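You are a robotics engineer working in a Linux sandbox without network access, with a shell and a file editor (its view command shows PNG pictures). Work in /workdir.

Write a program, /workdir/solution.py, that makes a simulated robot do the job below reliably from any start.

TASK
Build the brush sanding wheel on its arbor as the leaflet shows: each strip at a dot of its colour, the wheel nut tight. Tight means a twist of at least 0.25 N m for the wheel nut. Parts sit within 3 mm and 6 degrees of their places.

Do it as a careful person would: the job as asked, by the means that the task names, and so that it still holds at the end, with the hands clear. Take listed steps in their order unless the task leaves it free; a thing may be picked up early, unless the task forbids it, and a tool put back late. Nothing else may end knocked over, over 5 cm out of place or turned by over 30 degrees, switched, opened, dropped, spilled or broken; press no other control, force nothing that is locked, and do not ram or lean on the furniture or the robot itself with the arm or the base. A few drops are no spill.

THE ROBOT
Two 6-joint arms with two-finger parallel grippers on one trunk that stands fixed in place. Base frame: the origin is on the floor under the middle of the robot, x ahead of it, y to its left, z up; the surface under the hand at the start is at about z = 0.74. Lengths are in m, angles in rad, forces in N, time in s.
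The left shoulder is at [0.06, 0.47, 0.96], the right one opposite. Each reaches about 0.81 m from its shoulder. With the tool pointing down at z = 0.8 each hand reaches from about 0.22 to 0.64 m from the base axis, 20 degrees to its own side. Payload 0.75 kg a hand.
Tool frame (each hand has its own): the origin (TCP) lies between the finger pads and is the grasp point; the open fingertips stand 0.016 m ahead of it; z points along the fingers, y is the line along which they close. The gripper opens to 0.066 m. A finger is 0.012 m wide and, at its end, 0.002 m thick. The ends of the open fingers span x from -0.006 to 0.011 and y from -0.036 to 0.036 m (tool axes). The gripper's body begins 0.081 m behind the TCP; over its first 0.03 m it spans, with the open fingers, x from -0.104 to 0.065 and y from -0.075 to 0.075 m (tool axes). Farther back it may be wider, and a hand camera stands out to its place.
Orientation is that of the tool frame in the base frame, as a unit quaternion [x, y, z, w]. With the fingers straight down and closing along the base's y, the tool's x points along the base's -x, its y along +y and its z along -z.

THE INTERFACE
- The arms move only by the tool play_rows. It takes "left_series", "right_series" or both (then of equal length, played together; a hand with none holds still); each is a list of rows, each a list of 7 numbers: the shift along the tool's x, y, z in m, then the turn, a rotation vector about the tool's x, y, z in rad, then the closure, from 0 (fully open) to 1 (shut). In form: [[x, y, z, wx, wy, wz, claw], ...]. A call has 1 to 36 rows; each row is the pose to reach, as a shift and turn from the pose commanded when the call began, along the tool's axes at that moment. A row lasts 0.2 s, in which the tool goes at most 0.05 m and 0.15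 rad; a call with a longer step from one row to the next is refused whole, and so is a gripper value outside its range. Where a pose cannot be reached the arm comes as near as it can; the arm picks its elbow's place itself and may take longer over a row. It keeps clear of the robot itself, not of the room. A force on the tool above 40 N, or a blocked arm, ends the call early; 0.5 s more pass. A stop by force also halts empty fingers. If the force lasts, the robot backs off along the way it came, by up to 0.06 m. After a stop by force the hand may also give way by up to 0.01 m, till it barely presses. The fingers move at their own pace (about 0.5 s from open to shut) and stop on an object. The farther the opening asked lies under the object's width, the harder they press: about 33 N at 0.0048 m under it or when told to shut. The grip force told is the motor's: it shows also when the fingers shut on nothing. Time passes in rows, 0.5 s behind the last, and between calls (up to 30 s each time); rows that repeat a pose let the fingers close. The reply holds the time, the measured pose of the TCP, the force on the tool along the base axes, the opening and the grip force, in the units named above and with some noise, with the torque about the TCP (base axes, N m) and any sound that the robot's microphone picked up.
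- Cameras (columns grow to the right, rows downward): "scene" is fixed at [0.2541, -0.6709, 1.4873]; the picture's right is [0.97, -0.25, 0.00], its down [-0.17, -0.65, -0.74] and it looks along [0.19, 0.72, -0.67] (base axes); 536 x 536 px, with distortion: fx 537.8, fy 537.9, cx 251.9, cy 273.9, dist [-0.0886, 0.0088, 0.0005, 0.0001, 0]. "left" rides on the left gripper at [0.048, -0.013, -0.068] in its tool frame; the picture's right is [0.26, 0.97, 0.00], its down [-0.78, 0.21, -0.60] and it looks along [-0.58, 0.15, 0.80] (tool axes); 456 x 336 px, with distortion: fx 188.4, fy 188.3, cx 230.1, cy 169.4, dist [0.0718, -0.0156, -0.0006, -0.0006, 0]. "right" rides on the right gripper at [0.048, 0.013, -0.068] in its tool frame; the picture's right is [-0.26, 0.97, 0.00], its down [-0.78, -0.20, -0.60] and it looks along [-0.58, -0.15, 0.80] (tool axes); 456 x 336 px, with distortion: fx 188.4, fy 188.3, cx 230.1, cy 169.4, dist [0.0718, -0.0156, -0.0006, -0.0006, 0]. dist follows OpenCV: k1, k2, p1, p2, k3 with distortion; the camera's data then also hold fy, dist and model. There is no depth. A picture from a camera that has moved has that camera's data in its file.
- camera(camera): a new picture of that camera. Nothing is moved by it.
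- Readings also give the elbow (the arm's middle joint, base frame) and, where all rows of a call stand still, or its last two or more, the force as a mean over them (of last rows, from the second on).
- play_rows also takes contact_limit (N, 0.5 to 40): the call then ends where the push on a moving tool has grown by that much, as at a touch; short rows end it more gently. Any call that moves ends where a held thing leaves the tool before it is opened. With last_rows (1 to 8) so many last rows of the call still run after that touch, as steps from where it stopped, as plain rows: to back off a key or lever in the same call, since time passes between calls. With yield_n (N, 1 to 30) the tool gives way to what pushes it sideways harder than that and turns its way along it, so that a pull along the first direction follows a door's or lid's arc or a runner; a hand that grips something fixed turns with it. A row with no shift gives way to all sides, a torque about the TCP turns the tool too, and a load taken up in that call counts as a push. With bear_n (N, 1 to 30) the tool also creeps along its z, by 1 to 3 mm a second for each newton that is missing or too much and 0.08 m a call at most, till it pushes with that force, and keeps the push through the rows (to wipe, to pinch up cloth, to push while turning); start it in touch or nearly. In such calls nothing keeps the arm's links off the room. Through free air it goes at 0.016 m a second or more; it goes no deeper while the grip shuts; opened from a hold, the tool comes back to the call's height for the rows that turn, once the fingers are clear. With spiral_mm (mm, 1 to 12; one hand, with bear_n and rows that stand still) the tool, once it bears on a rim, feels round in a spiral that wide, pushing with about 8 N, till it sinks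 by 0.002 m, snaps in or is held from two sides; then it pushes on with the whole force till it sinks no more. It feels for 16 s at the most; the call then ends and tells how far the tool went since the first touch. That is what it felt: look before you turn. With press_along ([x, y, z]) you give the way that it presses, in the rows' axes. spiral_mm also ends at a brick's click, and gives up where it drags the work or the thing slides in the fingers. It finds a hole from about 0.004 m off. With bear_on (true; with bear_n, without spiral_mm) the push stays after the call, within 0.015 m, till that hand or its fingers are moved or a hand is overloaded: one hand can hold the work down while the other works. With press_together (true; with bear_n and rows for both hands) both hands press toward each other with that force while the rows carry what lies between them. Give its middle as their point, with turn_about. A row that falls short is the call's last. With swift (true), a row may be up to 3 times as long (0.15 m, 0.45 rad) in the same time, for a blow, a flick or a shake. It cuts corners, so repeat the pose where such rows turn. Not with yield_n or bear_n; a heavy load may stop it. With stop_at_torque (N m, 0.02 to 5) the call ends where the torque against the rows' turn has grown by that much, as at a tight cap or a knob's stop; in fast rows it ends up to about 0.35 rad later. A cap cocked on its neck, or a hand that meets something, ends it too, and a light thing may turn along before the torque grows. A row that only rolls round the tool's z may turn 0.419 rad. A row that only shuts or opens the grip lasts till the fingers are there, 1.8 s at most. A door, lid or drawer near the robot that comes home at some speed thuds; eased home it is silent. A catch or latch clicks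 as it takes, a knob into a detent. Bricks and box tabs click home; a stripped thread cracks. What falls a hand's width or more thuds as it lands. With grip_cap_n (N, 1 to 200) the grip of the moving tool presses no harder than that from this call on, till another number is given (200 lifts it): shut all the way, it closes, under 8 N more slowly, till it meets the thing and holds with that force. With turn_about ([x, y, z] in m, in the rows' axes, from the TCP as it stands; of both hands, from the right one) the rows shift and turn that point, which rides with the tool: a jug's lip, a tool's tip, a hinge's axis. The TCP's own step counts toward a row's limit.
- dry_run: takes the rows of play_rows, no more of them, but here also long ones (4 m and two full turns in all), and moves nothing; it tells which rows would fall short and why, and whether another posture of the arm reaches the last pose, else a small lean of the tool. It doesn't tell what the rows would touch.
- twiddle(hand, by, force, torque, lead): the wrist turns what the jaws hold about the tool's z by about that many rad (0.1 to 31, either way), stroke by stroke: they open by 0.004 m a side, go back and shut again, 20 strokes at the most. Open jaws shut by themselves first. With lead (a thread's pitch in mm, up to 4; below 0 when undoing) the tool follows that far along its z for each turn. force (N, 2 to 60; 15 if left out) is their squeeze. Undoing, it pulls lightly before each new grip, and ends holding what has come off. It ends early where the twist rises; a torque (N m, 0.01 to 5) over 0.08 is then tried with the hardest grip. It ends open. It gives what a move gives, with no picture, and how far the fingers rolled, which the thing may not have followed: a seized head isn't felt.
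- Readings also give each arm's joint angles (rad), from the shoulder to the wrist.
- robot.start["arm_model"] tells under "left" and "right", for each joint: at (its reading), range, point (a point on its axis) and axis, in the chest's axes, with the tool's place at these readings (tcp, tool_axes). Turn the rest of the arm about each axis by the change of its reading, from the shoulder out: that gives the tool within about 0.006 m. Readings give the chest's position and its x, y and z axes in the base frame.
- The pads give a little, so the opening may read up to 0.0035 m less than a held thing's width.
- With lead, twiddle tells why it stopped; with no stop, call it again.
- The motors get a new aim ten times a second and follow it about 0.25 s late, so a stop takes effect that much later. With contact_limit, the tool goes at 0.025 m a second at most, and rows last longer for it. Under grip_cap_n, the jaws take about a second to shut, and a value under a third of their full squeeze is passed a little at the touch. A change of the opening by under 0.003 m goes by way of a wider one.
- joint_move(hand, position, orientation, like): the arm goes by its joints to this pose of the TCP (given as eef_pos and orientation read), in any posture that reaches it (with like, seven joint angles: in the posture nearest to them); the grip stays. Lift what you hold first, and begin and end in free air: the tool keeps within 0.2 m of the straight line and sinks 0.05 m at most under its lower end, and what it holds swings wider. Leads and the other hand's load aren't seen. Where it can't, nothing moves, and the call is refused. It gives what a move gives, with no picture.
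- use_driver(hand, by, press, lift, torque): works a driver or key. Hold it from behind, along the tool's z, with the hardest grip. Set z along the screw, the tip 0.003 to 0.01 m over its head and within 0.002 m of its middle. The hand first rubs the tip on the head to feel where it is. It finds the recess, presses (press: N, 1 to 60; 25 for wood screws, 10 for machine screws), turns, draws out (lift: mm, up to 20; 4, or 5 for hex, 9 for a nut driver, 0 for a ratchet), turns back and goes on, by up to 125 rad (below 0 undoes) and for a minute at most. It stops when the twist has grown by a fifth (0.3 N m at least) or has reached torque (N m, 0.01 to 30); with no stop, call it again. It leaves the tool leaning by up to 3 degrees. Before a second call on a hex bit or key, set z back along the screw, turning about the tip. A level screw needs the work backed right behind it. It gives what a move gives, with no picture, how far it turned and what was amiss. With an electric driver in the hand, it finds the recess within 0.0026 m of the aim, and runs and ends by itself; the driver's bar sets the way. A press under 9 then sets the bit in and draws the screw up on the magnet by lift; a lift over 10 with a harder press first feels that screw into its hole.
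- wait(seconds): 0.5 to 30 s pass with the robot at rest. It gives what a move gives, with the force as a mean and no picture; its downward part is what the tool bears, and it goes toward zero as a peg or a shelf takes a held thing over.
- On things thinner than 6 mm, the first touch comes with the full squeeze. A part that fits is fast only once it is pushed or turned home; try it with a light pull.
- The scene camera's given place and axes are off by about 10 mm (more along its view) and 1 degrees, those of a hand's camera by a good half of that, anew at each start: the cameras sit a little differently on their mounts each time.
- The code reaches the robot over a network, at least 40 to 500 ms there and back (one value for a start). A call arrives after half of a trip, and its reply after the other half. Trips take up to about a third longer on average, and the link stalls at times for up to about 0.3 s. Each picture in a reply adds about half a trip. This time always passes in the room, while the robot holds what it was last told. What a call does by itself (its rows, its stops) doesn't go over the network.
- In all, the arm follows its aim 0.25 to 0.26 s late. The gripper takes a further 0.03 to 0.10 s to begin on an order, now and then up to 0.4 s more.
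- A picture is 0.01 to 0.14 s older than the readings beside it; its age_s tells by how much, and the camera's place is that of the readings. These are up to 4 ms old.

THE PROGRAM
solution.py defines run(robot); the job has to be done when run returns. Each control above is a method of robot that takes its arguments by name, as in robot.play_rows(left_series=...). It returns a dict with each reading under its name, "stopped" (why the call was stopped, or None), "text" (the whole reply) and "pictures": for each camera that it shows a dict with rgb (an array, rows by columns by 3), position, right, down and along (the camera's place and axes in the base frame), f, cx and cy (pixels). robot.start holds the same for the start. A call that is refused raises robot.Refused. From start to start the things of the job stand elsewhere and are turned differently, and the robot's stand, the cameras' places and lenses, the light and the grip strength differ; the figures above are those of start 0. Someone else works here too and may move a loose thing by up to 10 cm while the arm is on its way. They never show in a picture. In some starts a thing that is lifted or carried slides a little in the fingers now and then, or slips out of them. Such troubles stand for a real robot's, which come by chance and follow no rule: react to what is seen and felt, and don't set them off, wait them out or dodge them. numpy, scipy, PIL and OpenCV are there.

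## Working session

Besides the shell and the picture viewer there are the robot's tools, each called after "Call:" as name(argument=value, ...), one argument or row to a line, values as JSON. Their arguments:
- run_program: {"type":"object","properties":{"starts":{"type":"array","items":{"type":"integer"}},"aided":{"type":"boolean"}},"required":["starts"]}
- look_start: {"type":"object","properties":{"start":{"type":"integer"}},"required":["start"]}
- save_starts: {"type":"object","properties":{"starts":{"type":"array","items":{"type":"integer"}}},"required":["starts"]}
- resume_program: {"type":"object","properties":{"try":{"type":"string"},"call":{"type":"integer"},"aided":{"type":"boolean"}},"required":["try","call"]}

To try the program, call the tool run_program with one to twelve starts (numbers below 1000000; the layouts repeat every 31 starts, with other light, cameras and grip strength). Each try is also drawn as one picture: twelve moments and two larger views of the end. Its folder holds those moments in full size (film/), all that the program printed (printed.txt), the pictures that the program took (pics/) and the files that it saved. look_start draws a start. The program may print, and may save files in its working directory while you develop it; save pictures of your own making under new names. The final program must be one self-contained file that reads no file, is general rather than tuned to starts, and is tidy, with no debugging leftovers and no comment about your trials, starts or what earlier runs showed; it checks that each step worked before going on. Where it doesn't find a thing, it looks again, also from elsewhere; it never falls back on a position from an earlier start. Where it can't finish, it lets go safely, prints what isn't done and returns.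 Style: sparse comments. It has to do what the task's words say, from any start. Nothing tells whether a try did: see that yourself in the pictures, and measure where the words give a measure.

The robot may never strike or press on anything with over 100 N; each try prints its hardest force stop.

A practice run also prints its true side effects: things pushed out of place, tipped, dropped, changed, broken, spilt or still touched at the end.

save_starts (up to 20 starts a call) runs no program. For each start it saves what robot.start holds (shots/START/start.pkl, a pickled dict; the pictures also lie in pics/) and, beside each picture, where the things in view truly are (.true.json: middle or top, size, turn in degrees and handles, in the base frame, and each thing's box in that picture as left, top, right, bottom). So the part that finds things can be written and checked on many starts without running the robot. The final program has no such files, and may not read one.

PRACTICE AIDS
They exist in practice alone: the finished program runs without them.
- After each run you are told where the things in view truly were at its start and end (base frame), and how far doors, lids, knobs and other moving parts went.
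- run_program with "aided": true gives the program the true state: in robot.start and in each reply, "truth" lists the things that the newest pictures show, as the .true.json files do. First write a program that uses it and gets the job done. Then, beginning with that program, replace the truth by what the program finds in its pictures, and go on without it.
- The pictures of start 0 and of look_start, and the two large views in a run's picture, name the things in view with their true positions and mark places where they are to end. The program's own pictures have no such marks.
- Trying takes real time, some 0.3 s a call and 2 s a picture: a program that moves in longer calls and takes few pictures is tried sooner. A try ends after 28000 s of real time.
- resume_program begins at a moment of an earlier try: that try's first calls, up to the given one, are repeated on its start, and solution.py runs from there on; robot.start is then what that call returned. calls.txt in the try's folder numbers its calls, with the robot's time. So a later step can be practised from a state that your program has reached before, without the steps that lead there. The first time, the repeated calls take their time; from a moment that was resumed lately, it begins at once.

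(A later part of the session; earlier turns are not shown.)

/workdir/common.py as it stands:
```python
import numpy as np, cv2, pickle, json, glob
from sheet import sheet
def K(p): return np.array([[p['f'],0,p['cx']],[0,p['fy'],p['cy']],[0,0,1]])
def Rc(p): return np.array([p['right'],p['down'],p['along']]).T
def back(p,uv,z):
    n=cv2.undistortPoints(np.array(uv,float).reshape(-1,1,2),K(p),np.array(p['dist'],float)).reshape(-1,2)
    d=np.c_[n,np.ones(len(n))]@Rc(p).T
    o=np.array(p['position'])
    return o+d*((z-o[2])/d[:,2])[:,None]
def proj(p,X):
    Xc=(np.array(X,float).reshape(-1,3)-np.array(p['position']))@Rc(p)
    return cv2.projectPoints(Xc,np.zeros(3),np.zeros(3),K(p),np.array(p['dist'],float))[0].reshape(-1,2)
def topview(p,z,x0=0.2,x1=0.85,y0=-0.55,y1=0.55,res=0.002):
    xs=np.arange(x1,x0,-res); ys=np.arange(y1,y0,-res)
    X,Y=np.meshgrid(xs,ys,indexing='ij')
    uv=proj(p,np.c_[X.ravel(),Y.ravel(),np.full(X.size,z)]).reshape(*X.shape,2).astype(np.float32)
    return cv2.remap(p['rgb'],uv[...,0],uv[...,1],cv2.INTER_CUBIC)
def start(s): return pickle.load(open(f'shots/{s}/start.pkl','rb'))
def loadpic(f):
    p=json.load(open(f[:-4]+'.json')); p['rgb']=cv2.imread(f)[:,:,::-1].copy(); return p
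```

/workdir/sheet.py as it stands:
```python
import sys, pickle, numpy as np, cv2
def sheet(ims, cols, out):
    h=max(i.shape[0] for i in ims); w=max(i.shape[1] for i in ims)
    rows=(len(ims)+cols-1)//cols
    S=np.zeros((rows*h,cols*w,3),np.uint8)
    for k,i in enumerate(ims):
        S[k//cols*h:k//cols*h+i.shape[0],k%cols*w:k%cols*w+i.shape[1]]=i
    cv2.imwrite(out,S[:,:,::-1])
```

View /workdir/v/a.png

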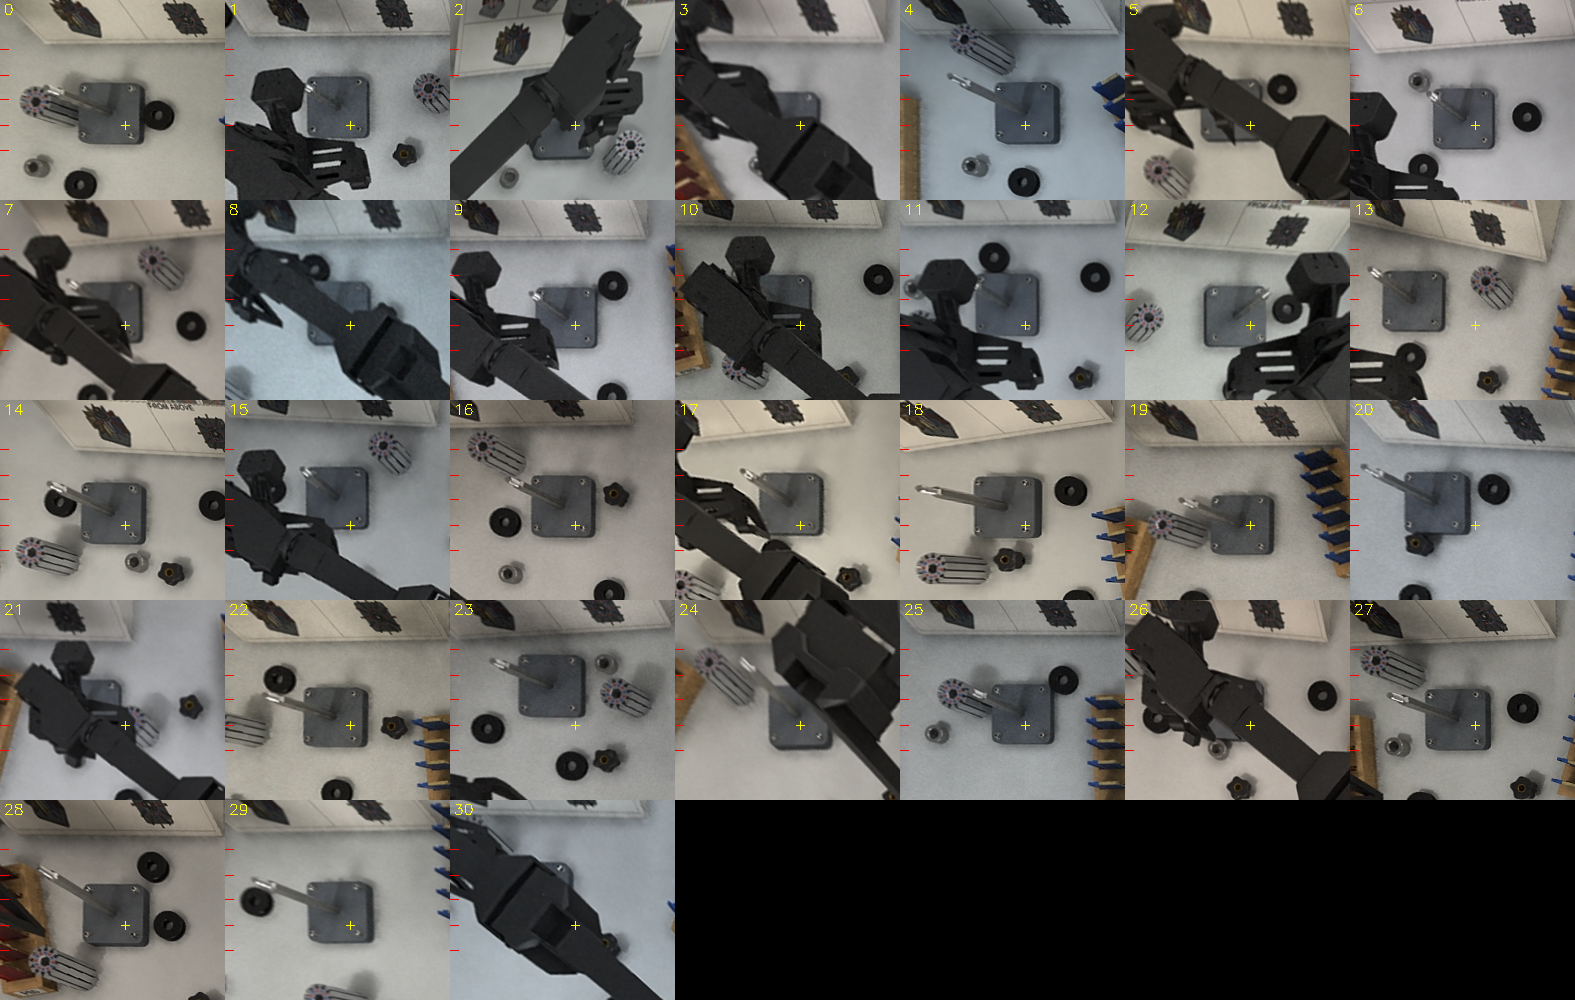

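```bash
cd /workdir; sed -n 4,26p runs/004_start0/printed.txt | cut -c1-300; cat runs/004_start0/pics/010_left.json; ls -la runs/004_start0 --time-style=full-iso;  ls -la runs/004_start0/pics --time-style=full-iso | grep png; python3 -c "
from common import *
for s in (0,1,5,24):
    d=start(s)
    for h in ('left','right'):
        m=d['arm_model'][h]; P=np.array(m['point']); print(s,h,np.linalg.norm(P[3]-P[1]).round(4),np.linalg.norm(P[5]-P[3]).round(4),np.linalg.norm(m['tcp']-P[5]).round(4), P[1], np.round(np.array(m['tcp'])+d['chest position']-d[h+'_eef_pos'],4))
        p=d['pictures'][h]
        from scipy.spatial.transform import Rotation as R
        T=R.from_quat(d[h+'_orientation']).as_matrix()
        print('   cam',(T.T@(p['position']-d[h+'_eef_pos'])).round(4), (T.T@Rc(p)).T.round(3).tolist(), p['f'],p['cx'],p['cy'],p['dist'])
"
```

```text
t: 1.9
left_eef_pos: [0.3449, 0.2365, 1.0574]
left_orientation: [0.001, 1.0, 0.005, -0.006]
left_wrist_force: [-0.1, -0.5, 0.3]
left_torque: [0.12, 0.07, 0.02]
left_gripper_width: 0.0659
left_finger_force: 0.1
left_joint angles: [0.688, 0.04, 0.0, 1.532, 0.0, 1.587, 0.684]
left_elbow: [0.115, 0.425, 1.2572]
right_eef_pos: [0.2744, -0.2902, 1.0848]
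right_orientation: [-0.003, 1.0, -0.005, -0.006]
right_wrist_force: [7.3, 6.2, 5.0]
right_torque: [-0.26, 0.23, 0.0]
right_gripper_width: 0.0659
right_finger_force: 0.0
right_joint angles: [0.7, -0.248, 0.0, 1.756, 0.0, 1.651, 0.693]
right_elbow: [0.048, -0.4802, 1.265]
right joints allow a turn about the tool's z of: [2.269, -3.665]
chest position: [-0.0001, -0.0002, 0.9601]
chest axes: [[1.0, 0.0, 0.0], [0.0, 1.0, 0.0], [0.0, 0.0, 1.0]] dict_keys([]) dict_keys(['stopped', 'text', 't', 'left_eef_pos', 'left_orientation', 'left_wrist_force', 'left_torque', 'left_gripper_width', 'left_finger_force', 'left_joint angles', 'left_elbow', 'right_eef_pos', 'right_orientation', 
JM left [0.5, 0.05, 0.98] [0.    0.969 0.    0.247] 
 t: 3.5
left_eef_pos: [0.4967, 0.0522, 0.9688]
{"position": [0.4794, 0.1121, 0.9026], "right": [-0.261, 0.9653, 0.0095], "down": [0.7736, 0.2033, 0.6002], "along": [0.5775, 0.164, -0.7997], "f": 188.4, "cx": 230.1, "cy": 169.4, "fy": 188.3, "dist": [0.0718, -0.0156, -0.0006, -0.0006, 0], "model": "radial", "age_s": 0.026}total 6584
drwxr-xr-x 4 agent agent    4096 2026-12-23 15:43:37.842411121 +0000 .
drwxr-xr-x 4 agent agent    4096 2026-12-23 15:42:51.718409436 +0000 ..
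-rw-r--r-- 1 agent agent     412 1970-01-01 00:00:00.000000000 +0000 calls.txt
drwxr-xr-x 2 agent agent    4096 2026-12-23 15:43:37.834411121 +0000 film
-rw-r--r-- 1 agent agent  742067 1970-01-01 00:00:00.000000000 +0000 film.png
-rw-r--r-- 1 agent agent 5952569 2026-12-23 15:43:29.306410809 +0000 log.pkl
drwxr-xr-x 2 agent agent    4096 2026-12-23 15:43:29.297820175 +0000 pics
-rw-r--r-- 1 agent agent   12600 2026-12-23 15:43:29.302410809 +0000 printed.txt
-rw-r--r-- 1 agent agent    1682 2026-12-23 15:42:51.724518314 +0000 solution.py
-rw-r--r-- 1 agent agent 204114 1970-01-01 00:00:00.000000000 +0000 000_left.png
-rw-r--r-- 1 agent agent 197918 1970-01-01 00:00:00.000000000 +0000 000_right.png
-rw-r--r-- 1 agent agent 412900 1970-01-01 00:00:00.000000000 +0000 000_scene.png
-rw-r--r-- 1 agent agent 214739 1970-01-01 00:00:00.000000000 +0000 003_left.png
-rw-r--r-- 1 agent agent 215040 1970-01-01 00:00:00.000000000 +0000 005_left.png
-rw-r--r-- 1 agent agent 215718 1970-01-01 00:00:00.000000000 +0000 008_left.png
-rw-r--r-- 1 agent agent 204030 1970-01-01 00:00:00.000000000 +0000 010_left.png
-rw-r--r-- 1 agent agent 203941 1970-01-01 00:00:00.000000000 +0000 012_left.png
-rw-r--r-- 1 agent agent 203607 1970-01-01 00:00:00.000000000 +0000 014_left.png
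-rw-r--r-- 1 agent agent 411426 1970-01-01 00:00:00.000000000 +0000 015_scene.png
-rw-r--r-- 1 agent agent 208676 1970-01-01 00:00:00.000000000 +0000 017_left.png
-rw-r--r-- 1 agent agent 196990 1970-01-01 00:00:00.000000000 +0000 022_left.png
-rw-r--r-- 1 agent agent 196249 1970-01-01 00:00:00.000000000 +0000 024_left.png
-rw-r--r-- 1 agent agent 199660 1970-01-01 00:00:00.000000000 +0000 027_left.png
-rw-r--r-- 1 agent agent 180610 1970-01-01 00:00:00.000000000 +0000 029_right.png
0 left 0.3059 0.2999 0.1997 [0.06 0.47 0.  ] [-0.0003 -0.0001 -0.    ]
   cam [ 0.0479 -0.0133 -0.0678] [[0.256, 0.967, -0.001], [-0.775, 0.205, -0.598], [-0.578, 0.154, 0.802]] 188.4 230.1 169.4 [ 0.0718 -0.0156 -0.0006 -0.0006  0.    ]
0 right 0.3059 0.3 0.1997 [ 0.06 -0.47  0.  ] [-0.0001 -0.0002  0.0003]
   cam [ 0.047   0.0126 -0.0677] [[-0.256, 0.967, 0.001], [-0.776, -0.205, -0.596], [-0.576, -0.153, 0.803]] 188.4 230.1 169.4 [ 0.0718 -0.0156 -0.0006 -0.0006  0.    ]
1 left 0.3058 0.3 0.1997 [0.06 0.47 0.  ] [-0.0001  0.     -0.0002]
   cam [ 0.048  -0.0125 -0.068 ] [[0.257, 0.966, -0.002], [-0.776, 0.206, -0.596], [-0.575, 0.154, 0.803]] 188.4 230.1 169.4 [ 0.0718 -0.0156 -0.0006 -0.0006  0.    ]
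1 right 0.3058 0.3 0.1998 [ 0.06 -0.47  0.  ] [-0.0002 -0.0002 -0.0004]
   cam [ 0.0478  0.0121 -0.0672] [[-0.256, 0.967, -0.0], [-0.776, -0.206, -0.596], [-0.577, -0.153, 0.803]] 188.4 230.1 169.4 [ 0.0718 -0.0156 -0.0006 -0.0006  0.    ]
5 left 0.3058 0.3001 0.1997 [0.06 0.47 0.  ] [-0.0002  0.0005 -0.0001]
   cam [ 0.0478 -0.0129 -0.0678] [[0.256, 0.967, -0.003], [-0.776, 0.203, -0.598], [-0.577, 0.155, 0.802]] 188.4 230.1 169.4 [ 0.0718 -0.0156 -0.0006 -0.0006  0.    ]
5 right 0.3058 0.3 0.1997 [ 0.06 -0.47  0.  ] [-0.0001  0.0001  0.0001]
   cam [ 0.0473  0.0124 -0.0675] [[-0.256, 0.967, -0.001], [-0.776, -0.206, -0.596], [-0.576, -0.152, 0.803]] 188.4 230.1 169.4 [ 0.0718 -0.0156 -0.0006 -0.0006  0.    ]
24 left 0.3059 0.3 0.1997 [0.06 0.47 0.  ] [ 0.      0.0002 -0.0001]
   cam [ 0.0469 -0.0129 -0.068 ] [[0.256, 0.967, 0.0], [-0.776, 0.206, -0.596], [-0.576, 0.153, 0.803]] 188.4 230.1 169.4 [ 0.0718 -0.0156 -0.0006 -0.0006  0.    ]
24 right 0.3059 0.3001 0.1997 [ 0.06 -0.47  0.  ] [ 0.0002  0.0003 -0.0002]
   cam [ 0.0472  0.0129 -0.0672] [[-0.255, 0.967, 0.0], [-0.775, -0.204, -0.597], [-0.578, -0.152, 0.802]] 188.4 230.1 169.4 [ 0.0718 -0.0156 -0.0006 -0.0006  0.    ]
```

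```bash
cd /workdir; cat > kin.py <<'E'
import numpy as np
from scipy.spatial.transform import Rotation as Rot
L1,L2,L3,A2=0.30585,0.3000,0.1997,0.1963
def Rz(a): c,s=np.cos(a),np.sin(a); return np.array([[c,-s,0],[s,c,0],[0,0,1.]])
def Ry(a): c,s=np.cos(a),np.sin(a); return np.array([[c,0,s],[0,1.,0],[-s,0,c]])
def Rx(a): c,s=np.cos(a),np.sin(a); return np.array([[1.,0,0],[0,c,-s],[0,s,c]])
def pose(R,p):
    T=np.eye(4); T[:3,:3]=R; T[:3,3]=p; return T
SG={'left':-1,'right':1}
LO=np.array([-3.054,-1.815,0.035,-3.054,-1.8326,-3.054]); HI=np.array([3.054,1.2217,3.1067,3.054,2.199,3.054])
def fk(h,q):
    s=SG[h]; B=Rz(s*q[0]); a=q[1]+A2; b=q[1]+q[2]
    W=np.array([0.06,-0.47*s,0.96])+B@np.array([L1*np.sin(a)+L2*np.sin(b),0,L1*np.cos(a)+L2*np.cos(b)])
    R=B@Ry(b)@Rz(s*q[3])@Ry(q[4])@Rz(s*q[5])
    return pose(R,W+L3*R[:,2])
def wrap(a): return (a+np.pi)%(2*np.pi)-np.pi
def ik(h,T,flip=False):
    s=SG[h]; W=T[:3,3]-L3*T[:3,2]-np.array([0.06,-0.47*s,0.96])
    d=np.linalg.norm(W)
    if d>=L1+L2: return None
    az=np.arctan2(W[1],W[0]); e=np.arccos((d*d-L1*L1-L2*L2)/(2*L1*L2))
    a=np.arctan2(np.hypot(W[0],W[1]),W[2])-np.arctan2(L2*np.sin(e),L1+L2*np.cos(e))
    M=(Rz(az)@Ry(a+e)).T@T[:3,:3]
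    q5=np.arctan2(M[1,2],M[0,2]); q6=np.arccos(np.clip(M[2,2],-1,1)); q7=np.arctan2(M[2,1],-M[2,0])
    if flip: q5,q6,q7=wrap(q5+np.pi),-q6,wrap(q7+np.pi)
    return np.array([s*az,a-A2,e+A2,s*q5,q6,s*q7])
def q6(r,h): return np.delete(np.array(r[h+'_joint angles'],float),2)
def rd(r,h): return pose(Rot.from_quat(r[h+'_orientation']).as_matrix(),r[h+'_eef_pos'])
def lean(gam,th,roll=0):
    # wrist stands toward azimuth gam; roll 0: camera on the wrist's side (below)
    return Rz(gam+np.pi)@Ry(np.pi-th)@Rz(roll)
def row(T0,T,c):
    D=np.linalg.inv(T0)@T
    return [*map(float,D[:3,3]),*map(float,Rot.from_matrix(D[:3,:3]).as_rotvec()),float(c)]
E
python3 -c "
from common import *
from kin import *
for s in (0,1,5,24):
    d=start(s)
    for h in ('left','right'):
        m=d['arm_model'][h]; q=np.delete(m['at'],2); T=fk(h,q)
        print((T[:3,3]-m['tcp']-[0,0,0.96]).round(5), np.abs(T[:3,:3].T-m['tool_axes']).max().round(5), (ik(h,T)-q).round(6), d[h+'_eef_pos'],d[h+'_orientation'])
"
cat > solution.py <<'E'
import sys; sys.path.insert(0,'/workdir')
from kin import *
import pickle,time
def run(robot):
    log=[]
    T={'left':pose(lean(2.37,0.6),[0.5,0.1,0.95]),'right':pose(lean(-2.3,0.7,1.0),[0.48,-0.15,0.95])}
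    for h in T:
        r=robot.joint_move(hand=h,position=T[h][:3,3].tolist(),orientation=Rot.from_matrix(T[h][:3,:3]).as_quat().tolist())
    q0={h:ik(h,T[h]) for h in T}
    print(q0)
    log.append((dict(q0),r))
    t0=time.time()
    def go(dq,n=1):
        q={h:q0[h]+dq for h in T}
        N={h:fk(h,q[h]) for h in T}
        r=robot.play_rows(**{h+'_series':[row(T[h],N[h],0)]*n for h in T})
        T.update(N); log.append((q,r))
    for i in range(3): go(np.zeros(6))
    seq=list(range(1,9))+list(range(7,-9,-1))+list(range(-7,1))
    for k in seq: go(np.ones(6)*0.005*k,2)
    rng=np.random.default_rng(0)
    for k in range(20):
        dq=rng.uniform(-0.025,0.025,6); go(dq); go(dq,3)
    print(time.time()-t0)
    pickle.dump(log,open('log.pkl','wb'))
E
```

```text
[ 2.e-05 -8.e-05  2.e-05] 0.00078 [ 0. -0.  0.  0.  0. -0.] [0.345, 0.2364, 1.0575] [0.001, 1.0, 0.005, -0.006]
[-3.0e-05  1.4e-04 -1.0e-05] 0.00078 [ 0. -0.  0. -0.  0.  0.] [0.2739, -0.0907, 1.083] [-0.002, 1.0, -0.006, -0.003]
[ 4.0e-05 -1.3e-04 -7.0e-05] 0.00078 [ 0.  0.  0. -0. -0.  0.] [0.3321, 0.1184, 1.0497] [0.002, 1.0, 0.006, -0.005]
[-3.e-05  8.e-05  3.e-05] 0.00087 [ 0. -0.  0.  0. -0.  0.] [0.3317, -0.1176, 1.019] [-0.003, 1.0, -0.006, -0.006]
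[0.e+00 1.e-05 0.e+00] 0.00078 [ 0.  0. -0.  0.  0.  0.] [0.4318, 0.2723, 1.0192] [0.002, 1.0, 0.004, -0.007]
[-2.e-05  1.e-04 -0.e+00] 0.00089 [ 0.  0. -0.  0.  0.  0.] [0.2721, -0.0965, 1.0731] [-0.001, 1.0, -0.006, -0.003]
[-2.e-05 -6.e-05  5.e-05] 0.00087 [ 0. -0. -0. -0.  0.  0.] [0.3116, 0.1672, 1.0631] [0.001, 1.0, 0.006, -0.004]
[-3.e-05 -2.e-05 -4.e-05] 0.00084 [ 0.  0. -0. -0.  0.  0.] [0.3386, -0.7043, 1.0914] [0.002, 1.0, 0.009, -0.011]
```

Call:
run_program(
  starts=[0,1,2],
)

```text
start 0: the program ran to its end; ended at 83 s after 77 calls; force stops 0; side effects: none; picture: runs/005_start0/film.png
truly, at the start (base frame, m): spacer collar middle [0.414, 0.178, 0.748], turned -41.0 degrees; flange middle [0.382, 0.094, 0.745], turned -7.0 degrees; flange middle [0.523, -0.059, 0.745], turned 138.0 degrees; slotted hub middle [0.527, 0.124, 0.77], turned -1.0 degrees; coarse brush strip middle [0.439, 0.338, 0.778], turned -80.0 degrees; coarse brush strip middle [0.478, 0.345, 0.778], turned -80.0 degrees; coarse brush strip middle [0.517, 0.352, 0.778], turned -80.0 degrees; coarse brush strip middle [0.557, 0.359, 0.778], turned -80.0 degrees; coarse brush strip middle [0.596, 0.366, 0.778], turned -80.0 degrees; coarse brush strip middle [0.636, 0.373, 0.778], turned -80.0 degrees; fine brush strip middle [0.313, -0.314, 0.778], turned -71.0 degrees; fine brush strip middle [0.35, -0.3, 0.778], turned -71.0 degrees; fine brush strip middle [0.388, -0.287, 0.778], turned -71.0 degrees; fine brush strip middle [0.426, -0.274, 0.778], turned -71.0 degrees; fine brush strip middle [0.463, -0.26, 0.778], turned -71.0 degrees; fine brush strip middle [0.501, -0.247, 0.778], turned -71.0 degrees
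truly, at the end (base frame, m): spacer collar middle [0.414, 0.178, 0.748], turned -41.0 degrees; flange middle [0.382, 0.094, 0.745], turned -7.0 degrees; flange middle [0.523, -0.059, 0.745], turned 138.0 degrees; slotted hub middle [0.527, 0.124, 0.77], turned -1.0 degrees; coarse brush strip middle [0.439, 0.338, 0.778], turned -80.0 degrees; coarse brush strip middle [0.478, 0.345, 0.778], turned -80.0 degrees; coarse brush strip middle [0.517, 0.352, 0.778], turned -80.0 degrees; coarse brush strip middle [0.557, 0.359, 0.778], turned -80.0 degrees; coarse brush strip middle [0.596, 0.366, 0.778], turned -80.0 degrees; coarse brush strip middle [0.636, 0.373, 0.778], turned -80.0 degrees; fine brush strip middle [0.313, -0.314, 0.778], turned -71.0 degrees; fine brush strip middle [0.35, -0.3, 0.778], turned -71.0 degrees; fine brush strip middle [0.388, -0.287, 0.778], turned -71.0 degrees; fine brush strip middle [0.426, -0.274, 0.778], turned -71.0 degrees; fine brush strip middle [0.463, -0.26, 0.778], turned -71.0 degrees; fine brush strip middle [0.501, -0.247, 0.778], turned -71.0 degrees
{'left': array([ 0.68155569,  0.42347797,  1.46652726,  0.08342382,  0.65515991,
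       -0.14058267]), 'right': array([0.59050273, 0.25464698, 1.77374104, 0.37181069, 0.45623912,
       0.46954562])}
105.49758076667786

start 1: the program ran to its end; ended at 77 s after 77 calls; force stops 0; side effects: none; picture: runs/005_start1/film.png
truly, at the start (base frame, m): spacer collar middle [0.258, 0.111, 0.748], turned -56.0 degrees; flange middle [0.713, 0.277, 0.745], turned -107.0 degrees; flange middle [0.425, 0.116, 0.745], turned 68.0 degrees; slotted hub middle [0.543, -0.167, 0.77], turned -50.0 degrees; coarse brush strip middle [0.424, 0.357, 0.778], turned -82.0 degrees; coarse brush strip middle [0.464, 0.362, 0.778], turned -82.0 degrees; coarse brush strip middle [0.503, 0.368, 0.778], turned -82.0 degrees; coarse brush strip middle [0.543, 0.373, 0.778], turned -82.0 degrees; coarse brush strip middle [0.582, 0.378, 0.778], turned -82.0 degrees; coarse brush strip middle [0.622, 0.383, 0.778], turned -82.0 degrees; fine brush strip middle [0.459, -0.29, 0.778], turned -96.0 degrees; fine brush strip middle [0.499, -0.294, 0.778], turned -96.0 degrees; fine brush strip middle [0.539, -0.299, 0.778], turned -96.0 degrees; fine brush strip middle [0.579, -0.303, 0.778], turned -96.0 degrees; fine brush strip middle [0.619, -0.307, 0.778], turned -96.0 degrees; fine brush strip middle [0.658, -0.311, 0.778], turned -96.0 degrees
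truly, at the end (base frame, m): spacer collar middle [0.258, 0.111, 0.748], turned -56.0 degrees; flange middle [0.713, 0.277, 0.745], turned -107.0 degrees; flange middle [0.425, 0.116, 0.745], turned 68.0 degrees; slotted hub middle [0.543, -0.167, 0.77], turned -50.0 degrees; coarse brush strip middle [0.424, 0.357, 0.778], turned -82.0 degrees; coarse brush strip middle [0.464, 0.362, 0.778], turned -82.0 degrees; coarse brush strip middle [0.582, 0.378, 0.778], turned -82.0 degrees; coarse brush strip middle [0.622, 0.383, 0.778], turned -82.0 degrees; fine brush strip middle [0.459, -0.29, 0.778], turned -96.0 degrees; fine brush strip middle [0.499, -0.294, 0.778], turned -96.0 degrees; fine brush strip middle [0.539, -0.299, 0.778], turned -96.0 degrees; fine brush strip middle [0.579, -0.303, 0.778], turned -96.0 degrees; fine brush strip middle [0.619, -0.307, 0.778], turned -96.0 degrees; fine brush strip middle [0.658, -0.311, 0.778], turned -96.0 degrees; wheel nut middle [0.427, -0.105, 0.752], turned 99.0 degrees; fine strip rack middle [0.559, -0.3, 0.752], turned -96.0 degrees
{'left': array([ 0.68155569,  0.42347797,  1.46652726,  0.08342382,  0.65515991,
       -0.14058267]), 'right': array([0.59050273, 0.25464698, 1.77374104, 0.37181069, 0.45623912,
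       0.46954562])}
97.6075758934021

start 2: the program ran to its end; ended at 85 s after 77 calls; force stops 0; side effects: none; picture: runs/005_start2/film.png
truly, at the start (base frame, m): spacer collar middle [0.426, 0.141, 0.748], turned -26.0 degrees; flange middle [0.755, 0.361, 0.745], turned 153.0 degrees; flange middle [0.312, 0.138, 0.745], turned -126.0 degrees; slotted hub middle [0.46, -0.078, 0.77], turned -62.0 degrees; coarse brush strip middle [0.372, 0.305, 0.778], turned -77.0 degrees; coarse brush strip middle [0.41, 0.314, 0.778], turned -77.0 degrees; coarse brush strip middle [0.449, 0.323, 0.778], turned -77.0 degrees; coarse brush strip middle [0.488, 0.332, 0.778], turned -77.0 degrees; coarse brush strip middle [0.527, 0.341, 0.778], turned -77.0 degrees; coarse brush strip middle [0.566, 0.35, 0.778], turned -77.0 degrees; fine brush strip middle [0.503, -0.274, 0.778], turned -93.0 degrees; fine brush strip middle [0.543, -0.276, 0.778], turned -93.0 degrees; fine brush strip middle [0.582, -0.278, 0.778], turned -93.0 degrees; fine brush strip middle [0.622, -0.28, 0.778], turned -93.0 degrees; fine brush strip middle [0.662, -0.282, 0.778], turned -93.0 degrees; fine brush strip middle [0.702, -0.283, 0.778], turned -93.0 degrees
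truly, at the end (base frame, m): spacer collar middle [0.426, 0.141, 0.748], turned -26.0 degrees; flange middle [0.755, 0.361, 0.745], turned 153.0 degrees; flange middle [0.312, 0.138, 0.745], turned -126.0 degrees; slotted hub middle [0.46, -0.078, 0.77], turned -62.0 degrees; coarse brush strip middle [0.372, 0.305, 0.778], turned -77.0 degrees; coarse brush strip middle [0.41, 0.314, 0.778], turned -77.0 degrees; coarse brush strip middle [0.449, 0.323, 0.778], turned -77.0 degrees; coarse brush strip middle [0.488, 0.332, 0.778], turned -77.0 degrees; coarse brush strip middle [0.527, 0.341, 0.778], turned -77.0 degrees; coarse brush strip middle [0.566, 0.35, 0.778], turned -77.0 degrees; fine brush strip middle [0.503, -0.274, 0.778], turned -93.0 degrees; fine brush strip middle [0.543, -0.276, 0.778], turned -93.0 degrees; fine brush strip middle [0.582, -0.278, 0.778], turned -93.0 degrees; fine brush strip middle [0.622, -0.28, 0.778], turned -93.0 degrees; fine brush strip middle [0.662, -0.282, 0.778], turned -93.0 degrees; fine brush strip middle [0.702, -0.283, 0.778], turned -93.0 degrees
{'left': array([ 0.68155569,  0.42347797,  1.46652726,  0.08342382,  0.65515991,
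       -0.14058267]), 'right': array([0.59050273, 0.25464698, 1.77374104, 0.37181069, 0.45623912,
       0.46954562])}
111.95585203170776
```

```bash
cd /workdir; for s in 0 1 2; do stat -c '%y %n' runs/005_start$s/solution.py runs/005_start$s/log.pkl runs/005_start$s/film.png; done; cat > plot.py <<'E'
import numpy as np, cv2
COL=[(220,30,30),(30,140,30),(30,60,220),(200,130,0),(150,0,170),(0,150,150),(0,0,0)]
def plot(series,title='',w=400,h=260,lines=True):
    im=np.full((h,w,3),255,np.uint8)
    X=np.concatenate([np.ravel(s[0]) for s in series]); Y=np.concatenate([np.ravel(s[1]) for s in series])
    x0,x1,y0,y1=np.nanmin(X),np.nanmax(X),np.nanmin(Y),np.nanmax(Y)
    f=lambda x,y:(int(45+(x-x0)/(x1-x0+1e-12)*(w-55)),int(h-18-(y-y0)/(y1-y0+1e-12)*(h-38)))
    if y0<0<y1: cv2.line(im,f(x0,0),f(x1,0),(200,200,200))
    if x0<0<x1: cv2.line(im,f(0,y0),f(0,y1),(200,200,200))
    for k,(x,y) in enumerate(series):
        P=[f(a,b) for a,b in zip(x,y) if np.isfinite(a+b)]
        for i,p in enumerate(P):
            cv2.circle(im,p,2,COL[k%7],-1)
            if lines and i: cv2.line(im,P[i-1],p,COL[k%7],1,cv2.LINE_AA)
    for t,p in ((title,(50,12)),(f'{y1:.3g}',(0,24)),(f'{y0:.3g}',(0,h-18)),(f'{x0:.3g}',(45,h-3)),(f'{x1:.3g}',(w-45,h-3))):
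        cv2.putText(im,t,p,0,0.4,(0,0,0),1,cv2.LINE_AA)
    return im
E
python3 -c "
from common import *
from kin import *
from plot import *
ims=[]
for h in ('left','right'):
  for j in range(6):
    S=[]
    for s in range(3):
        L=pickle.load(open(f'runs/005_start{s}/log.pkl','rb'))
        c=np.array([q[h] for q,r in L]); m=np.array([q6(r,h) for q,r in L])
        S.append(((c-c[0])[:36,j]*1000,(m-c[0])[:36,j]*1000))
    ims.append(plot(S,f'{h} {j}'))
sheet(ims,4,'v/a.png')
np.set_printoptions(linewidth=200,suppress=True)
L=pickle.load(open(f'runs/005_start0/log.pkl','rb'))
for q,r in L[36:60]: print(r['t'],((q['left']-L[0][0]['left'])*1000).round(),((q6(r,'left')-q['left'])*1000).round(),r['left_wrist_force'])
"
```

```text
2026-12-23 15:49:38.254138903 +0000 runs/005_start0/solution.py
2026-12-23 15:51:29.958631015 +0000 runs/005_start0/log.pkl
1970-01-01 00:00:00.000000000 +0000 runs/005_start0/film.png
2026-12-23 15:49:39.716348026 +0000 runs/005_start1/solution.py
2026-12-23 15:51:23.299005512 +0000 runs/005_start1/log.pkl
1970-01-01 00:00:00.000000000 +0000 runs/005_start1/film.png
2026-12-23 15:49:40.260744664 +0000 runs/005_start2/solution.py
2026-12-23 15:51:38.677500156 +0000 runs/005_start2/log.pkl
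1970-01-01 00:00:00.000000000 +0000 runs/005_start2/film.png
41.2 [  7. -12. -23. -24.  16.  21.] [-4. 19. 19.  6. -3. -4.] [-4.9, 5.0, -5.7]
42.5 [  7. -12. -23. -24.  16.  21.] [-4. 19. 17.  4. -1. -4.] [-4.1, 4.5, -4.8]
43.3 [  5.  11.   2.  22.  16. -25.] [-1.  5. -1. -7.  3.  4.] [0.5, 0.1, 3.8]
44.5 [  5.  11.   2.  22.  16. -25.] [-1.  7.  1. -6.  3.  3.] [1.8, -1.5, 2.3]
45.4 [ 18. -23.  11. -16.  18.   2.] [ -4.  35.   2.  12.   1. -11.] [13.4, -10.0, -2.2]
46.6 [ 18. -23.  11. -16.  18.   2.] [-1. 33.  2. -2.  1.  1.] [12.1, -9.5, -3.5]
47.5 [-10.  -4. -24. -19.   9.   7.] [ 0. 11. 18.  0.  6. -5.] [-7.0, 5.7, -0.3]
48.7 [-10.  -4. -24. -19.   9.   7.] [-2. 11. 16.  0.  4. -5.] [-6.2, 4.3, -0.9]
49.6 [ 6. -6. 25. 24.  9.  8.] [ 1. 13. -0. -8.  3.  2.] [5.9, -4.0, 2.0]
50.8 [ 6. -6. 25. 24.  9.  8.] [ 1. 13.  5. -6.  3.  2.] [6.6, -4.6, 2.0]
51.8 [  9.  -6. -18.  11.   1.  -9.] [-3. 13. 15.  2.  5.  5.] [-8.3, 6.1, -2.2]
53.0 [  9.  -6. -18.  11.   1.  -9.] [-3. 15. 13. -3.  5.  3.] [-4.7, 6.3, -1.4]
53.8 [-1. 19. 22. -7.  4. -9.] [ 5.  6. -3.  4.  2.  2.] [0.9, -1.0, 3.4]
55.0 [-1. 19. 22. -7.  4. -9.] [ 3.  7. -1.  4.  2.  1.] [-0.4, -0.7, 4.1]
55.9 [  5.  -8.  -5.  20. -14.   6.] [-2. 35. 12. -4. 11.  1.] [3.3, -2.1, -5.8]
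57.1 [  5.  -8.  -5.  20. -14.   6.] [-0. 35. 12. -2.  9.  1.] [2.0, -1.4, -5.7]
58.0 [-21.  17.  14. -13.  19. -22.] [ 2.  9. -3.  5.  3. -1.] [2.3, -2.0, 1.8]
59.2 [-21.  17.  14. -13.  19. -22.] [ 2. 10. -3. -2.  7.  2.] [-0.5, 0.6, 2.0]
60.0 [ -8. -17.  -2.  15. -13. -22.] [ 1. 34. 13. -5. 11.  2.] [2.0, -1.0, -5.5]
61.3 [ -8. -17.  -2.  15. -13. -22.] [ 1. 32. 13. -5. 11.  2.] [3.0, -1.2, -4.9]
62.2 [ -5. -15. -20.   4. -10.   9.] [-2. 30. 13. -0.  6. -1.] [-0.1, 1.1, -5.5]
63.4 [ -5. -15. -20.   4. -10.   9.] [-2. 30.  8. -0.  8. -1.] [-1.0, 1.9, -6.5]
64.2 [-15.  22.  -7. -20.   6.  21.] [ 3.  6. -1.  2. -4. -3.] [1.2, -0.8, 3.4]
65.5 [-15.  22.  -7. -20.   6.  21.] [ 3.  6.  3.  2. -4. -3.] [1.6, -2.8, 2.6]
```

View /workdir/v/a.png

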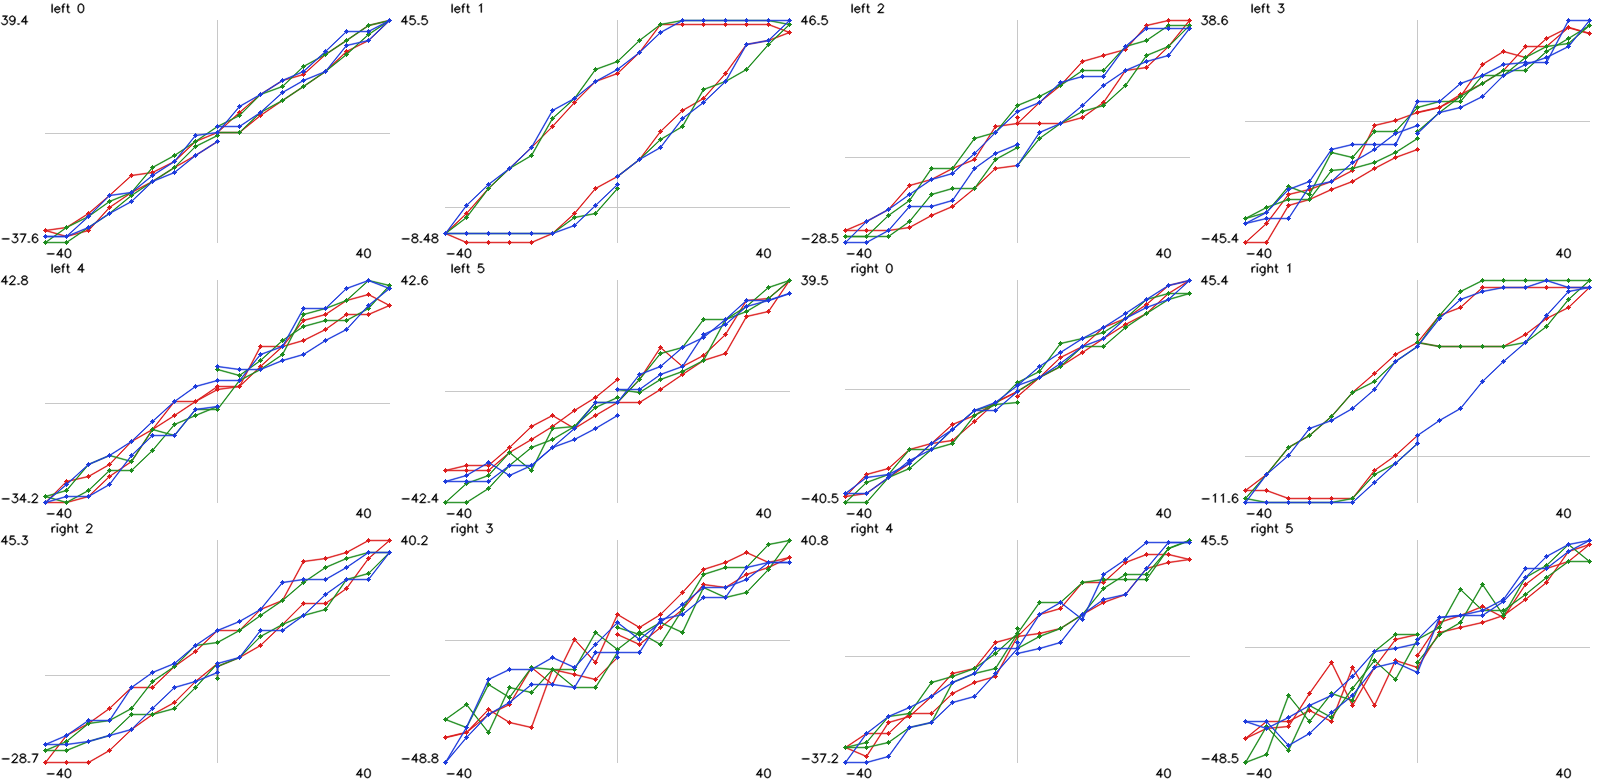

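```bash
cd /workdir; cat > solution.py <<'E'
import sys; sys.path.insert(0,'/workdir')
from kin import *
import pickle,time
def run(robot):
    log=[]
    T={'left':pose(lean(2.37,0.6),[0.5,0.1,0.95]),'right':pose(lean(-2.3,0.7,1.0),[0.48,-0.15,0.95])}
    for h in T:
        r=robot.joint_move(hand=h,position=T[h][:3,3].tolist(),orientation=Rot.from_matrix(T[h][:3,:3]).as_quat().tolist())
    def rep(tag,f,n):
        t0=time.time()
        for i in range(n):
            r=f(i); log.append((tag,r))
        print(tag,(time.time()-t0)/n)
    Z=[0,0,0,0,0,0,0]
    rep('wait',lambda i:robot.wait(seconds=0.5),6)
    rep('zero1',lambda i:robot.play_rows(left_series=[Z]),12)
    rep('zero4',lambda i:robot.play_rows(left_series=[Z]*4),8)
    rep('tiny',lambda i:robot.play_rows(left_series=[[0,0.0001*(-1)**i,0,0,0,0,0]]),12)
    rep('step',lambda i:robot.play_rows(left_series=[[0,0.0005,0,0,0,0,0]]),16)
    rep('stepc',lambda i:robot.play_rows(left_series=[[0,0.0005,0,0,0,0,0]],contact_limit=30),16)
    rep('wait',lambda i:robot.wait(seconds=0.5),4)
    def jm(i):
        return robot.joint_move(hand='left',position=(T['left'][:3,3]+[0.0005*i,0.0005*i,0]).tolist(),orientation=Rot.from_matrix(T['left'][:3,:3]).as_quat().tolist())
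    rep('jm',jm,14)
    pickle.dump(log,open('log.pkl','wb'))
E
```

```text
(no output)
```

Call:
run_program(
  starts=[0],
  aided=true,
)

```text
start 0: the program ran to its end; ended at 86 s after 90 calls; force stops 0; side effects: none; picture: runs/006_start0/film.png
truly, at the start (base frame, m): spacer collar middle [0.414, 0.178, 0.748], turned -41.0 degrees; flange middle [0.382, 0.094, 0.745], turned -7.0 degrees; flange middle [0.523, -0.059, 0.745], turned 138.0 degrees; slotted hub middle [0.527, 0.124, 0.77], turned -1.0 degrees; coarse brush strip middle [0.439, 0.338, 0.778], turned -80.0 degrees; coarse brush strip middle [0.478, 0.345, 0.778], turned -80.0 degrees; coarse brush strip middle [0.517, 0.352, 0.778], turned -80.0 degrees; coarse brush strip middle [0.557, 0.359, 0.778], turned -80.0 degrees; coarse brush strip middle [0.596, 0.366, 0.778], turned -80.0 degrees; coarse brush strip middle [0.636, 0.373, 0.778], turned -80.0 degrees; fine brush strip middle [0.313, -0.314, 0.778], turned -71.0 degrees; fine brush strip middle [0.35, -0.3, 0.778], turned -71.0 degrees; fine brush strip middle [0.388, -0.287, 0.778], turned -71.0 degrees; fine brush strip middle [0.426, -0.274, 0.778], turned -71.0 degrees; fine brush strip middle [0.463, -0.26, 0.778], turned -71.0 degrees; fine brush strip middle [0.501, -0.247, 0.778], turned -71.0 degrees
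truly, at the end (base frame, m): spacer collar middle [0.414, 0.178, 0.748], turned -41.0 degrees; flange middle [0.382, 0.094, 0.745], turned -7.0 degrees; flange middle [0.523, -0.059, 0.745], turned 138.0 degrees; slotted hub middle [0.527, 0.124, 0.77], turned -1.0 degrees; coarse brush strip middle [0.439, 0.338, 0.778], turned -80.0 degrees; coarse brush strip middle [0.478, 0.345, 0.778], turned -80.0 degrees; coarse brush strip middle [0.517, 0.352, 0.778], turned -80.0 degrees; coarse brush strip middle [0.557, 0.359, 0.778], turned -80.0 degrees; coarse brush strip middle [0.596, 0.366, 0.778], turned -80.0 degrees; coarse brush strip middle [0.636, 0.373, 0.778], turned -80.0 degrees; fine brush strip middle [0.313, -0.314, 0.778], turned -71.0 degrees; fine brush strip middle [0.35, -0.3, 0.778], turned -71.0 degrees; fine brush strip middle [0.388, -0.287, 0.778], turned -71.0 degrees; fine brush strip middle [0.426, -0.274, 0.778], turned -71.0 degrees; fine brush strip middle [0.463, -0.26, 0.778], turned -71.0 degrees; fine brush strip middle [0.501, -0.247, 0.778], turned -71.0 degrees
wait 1.4603606859842937
zero1 1.184027334054311
zero4 2.4649228751659393
tiny 1.5507890780766804
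step 1.2234524339437485
stepc 1.3558538854122162
wait 1.59552001953125
jm 1.6746360063552856
```

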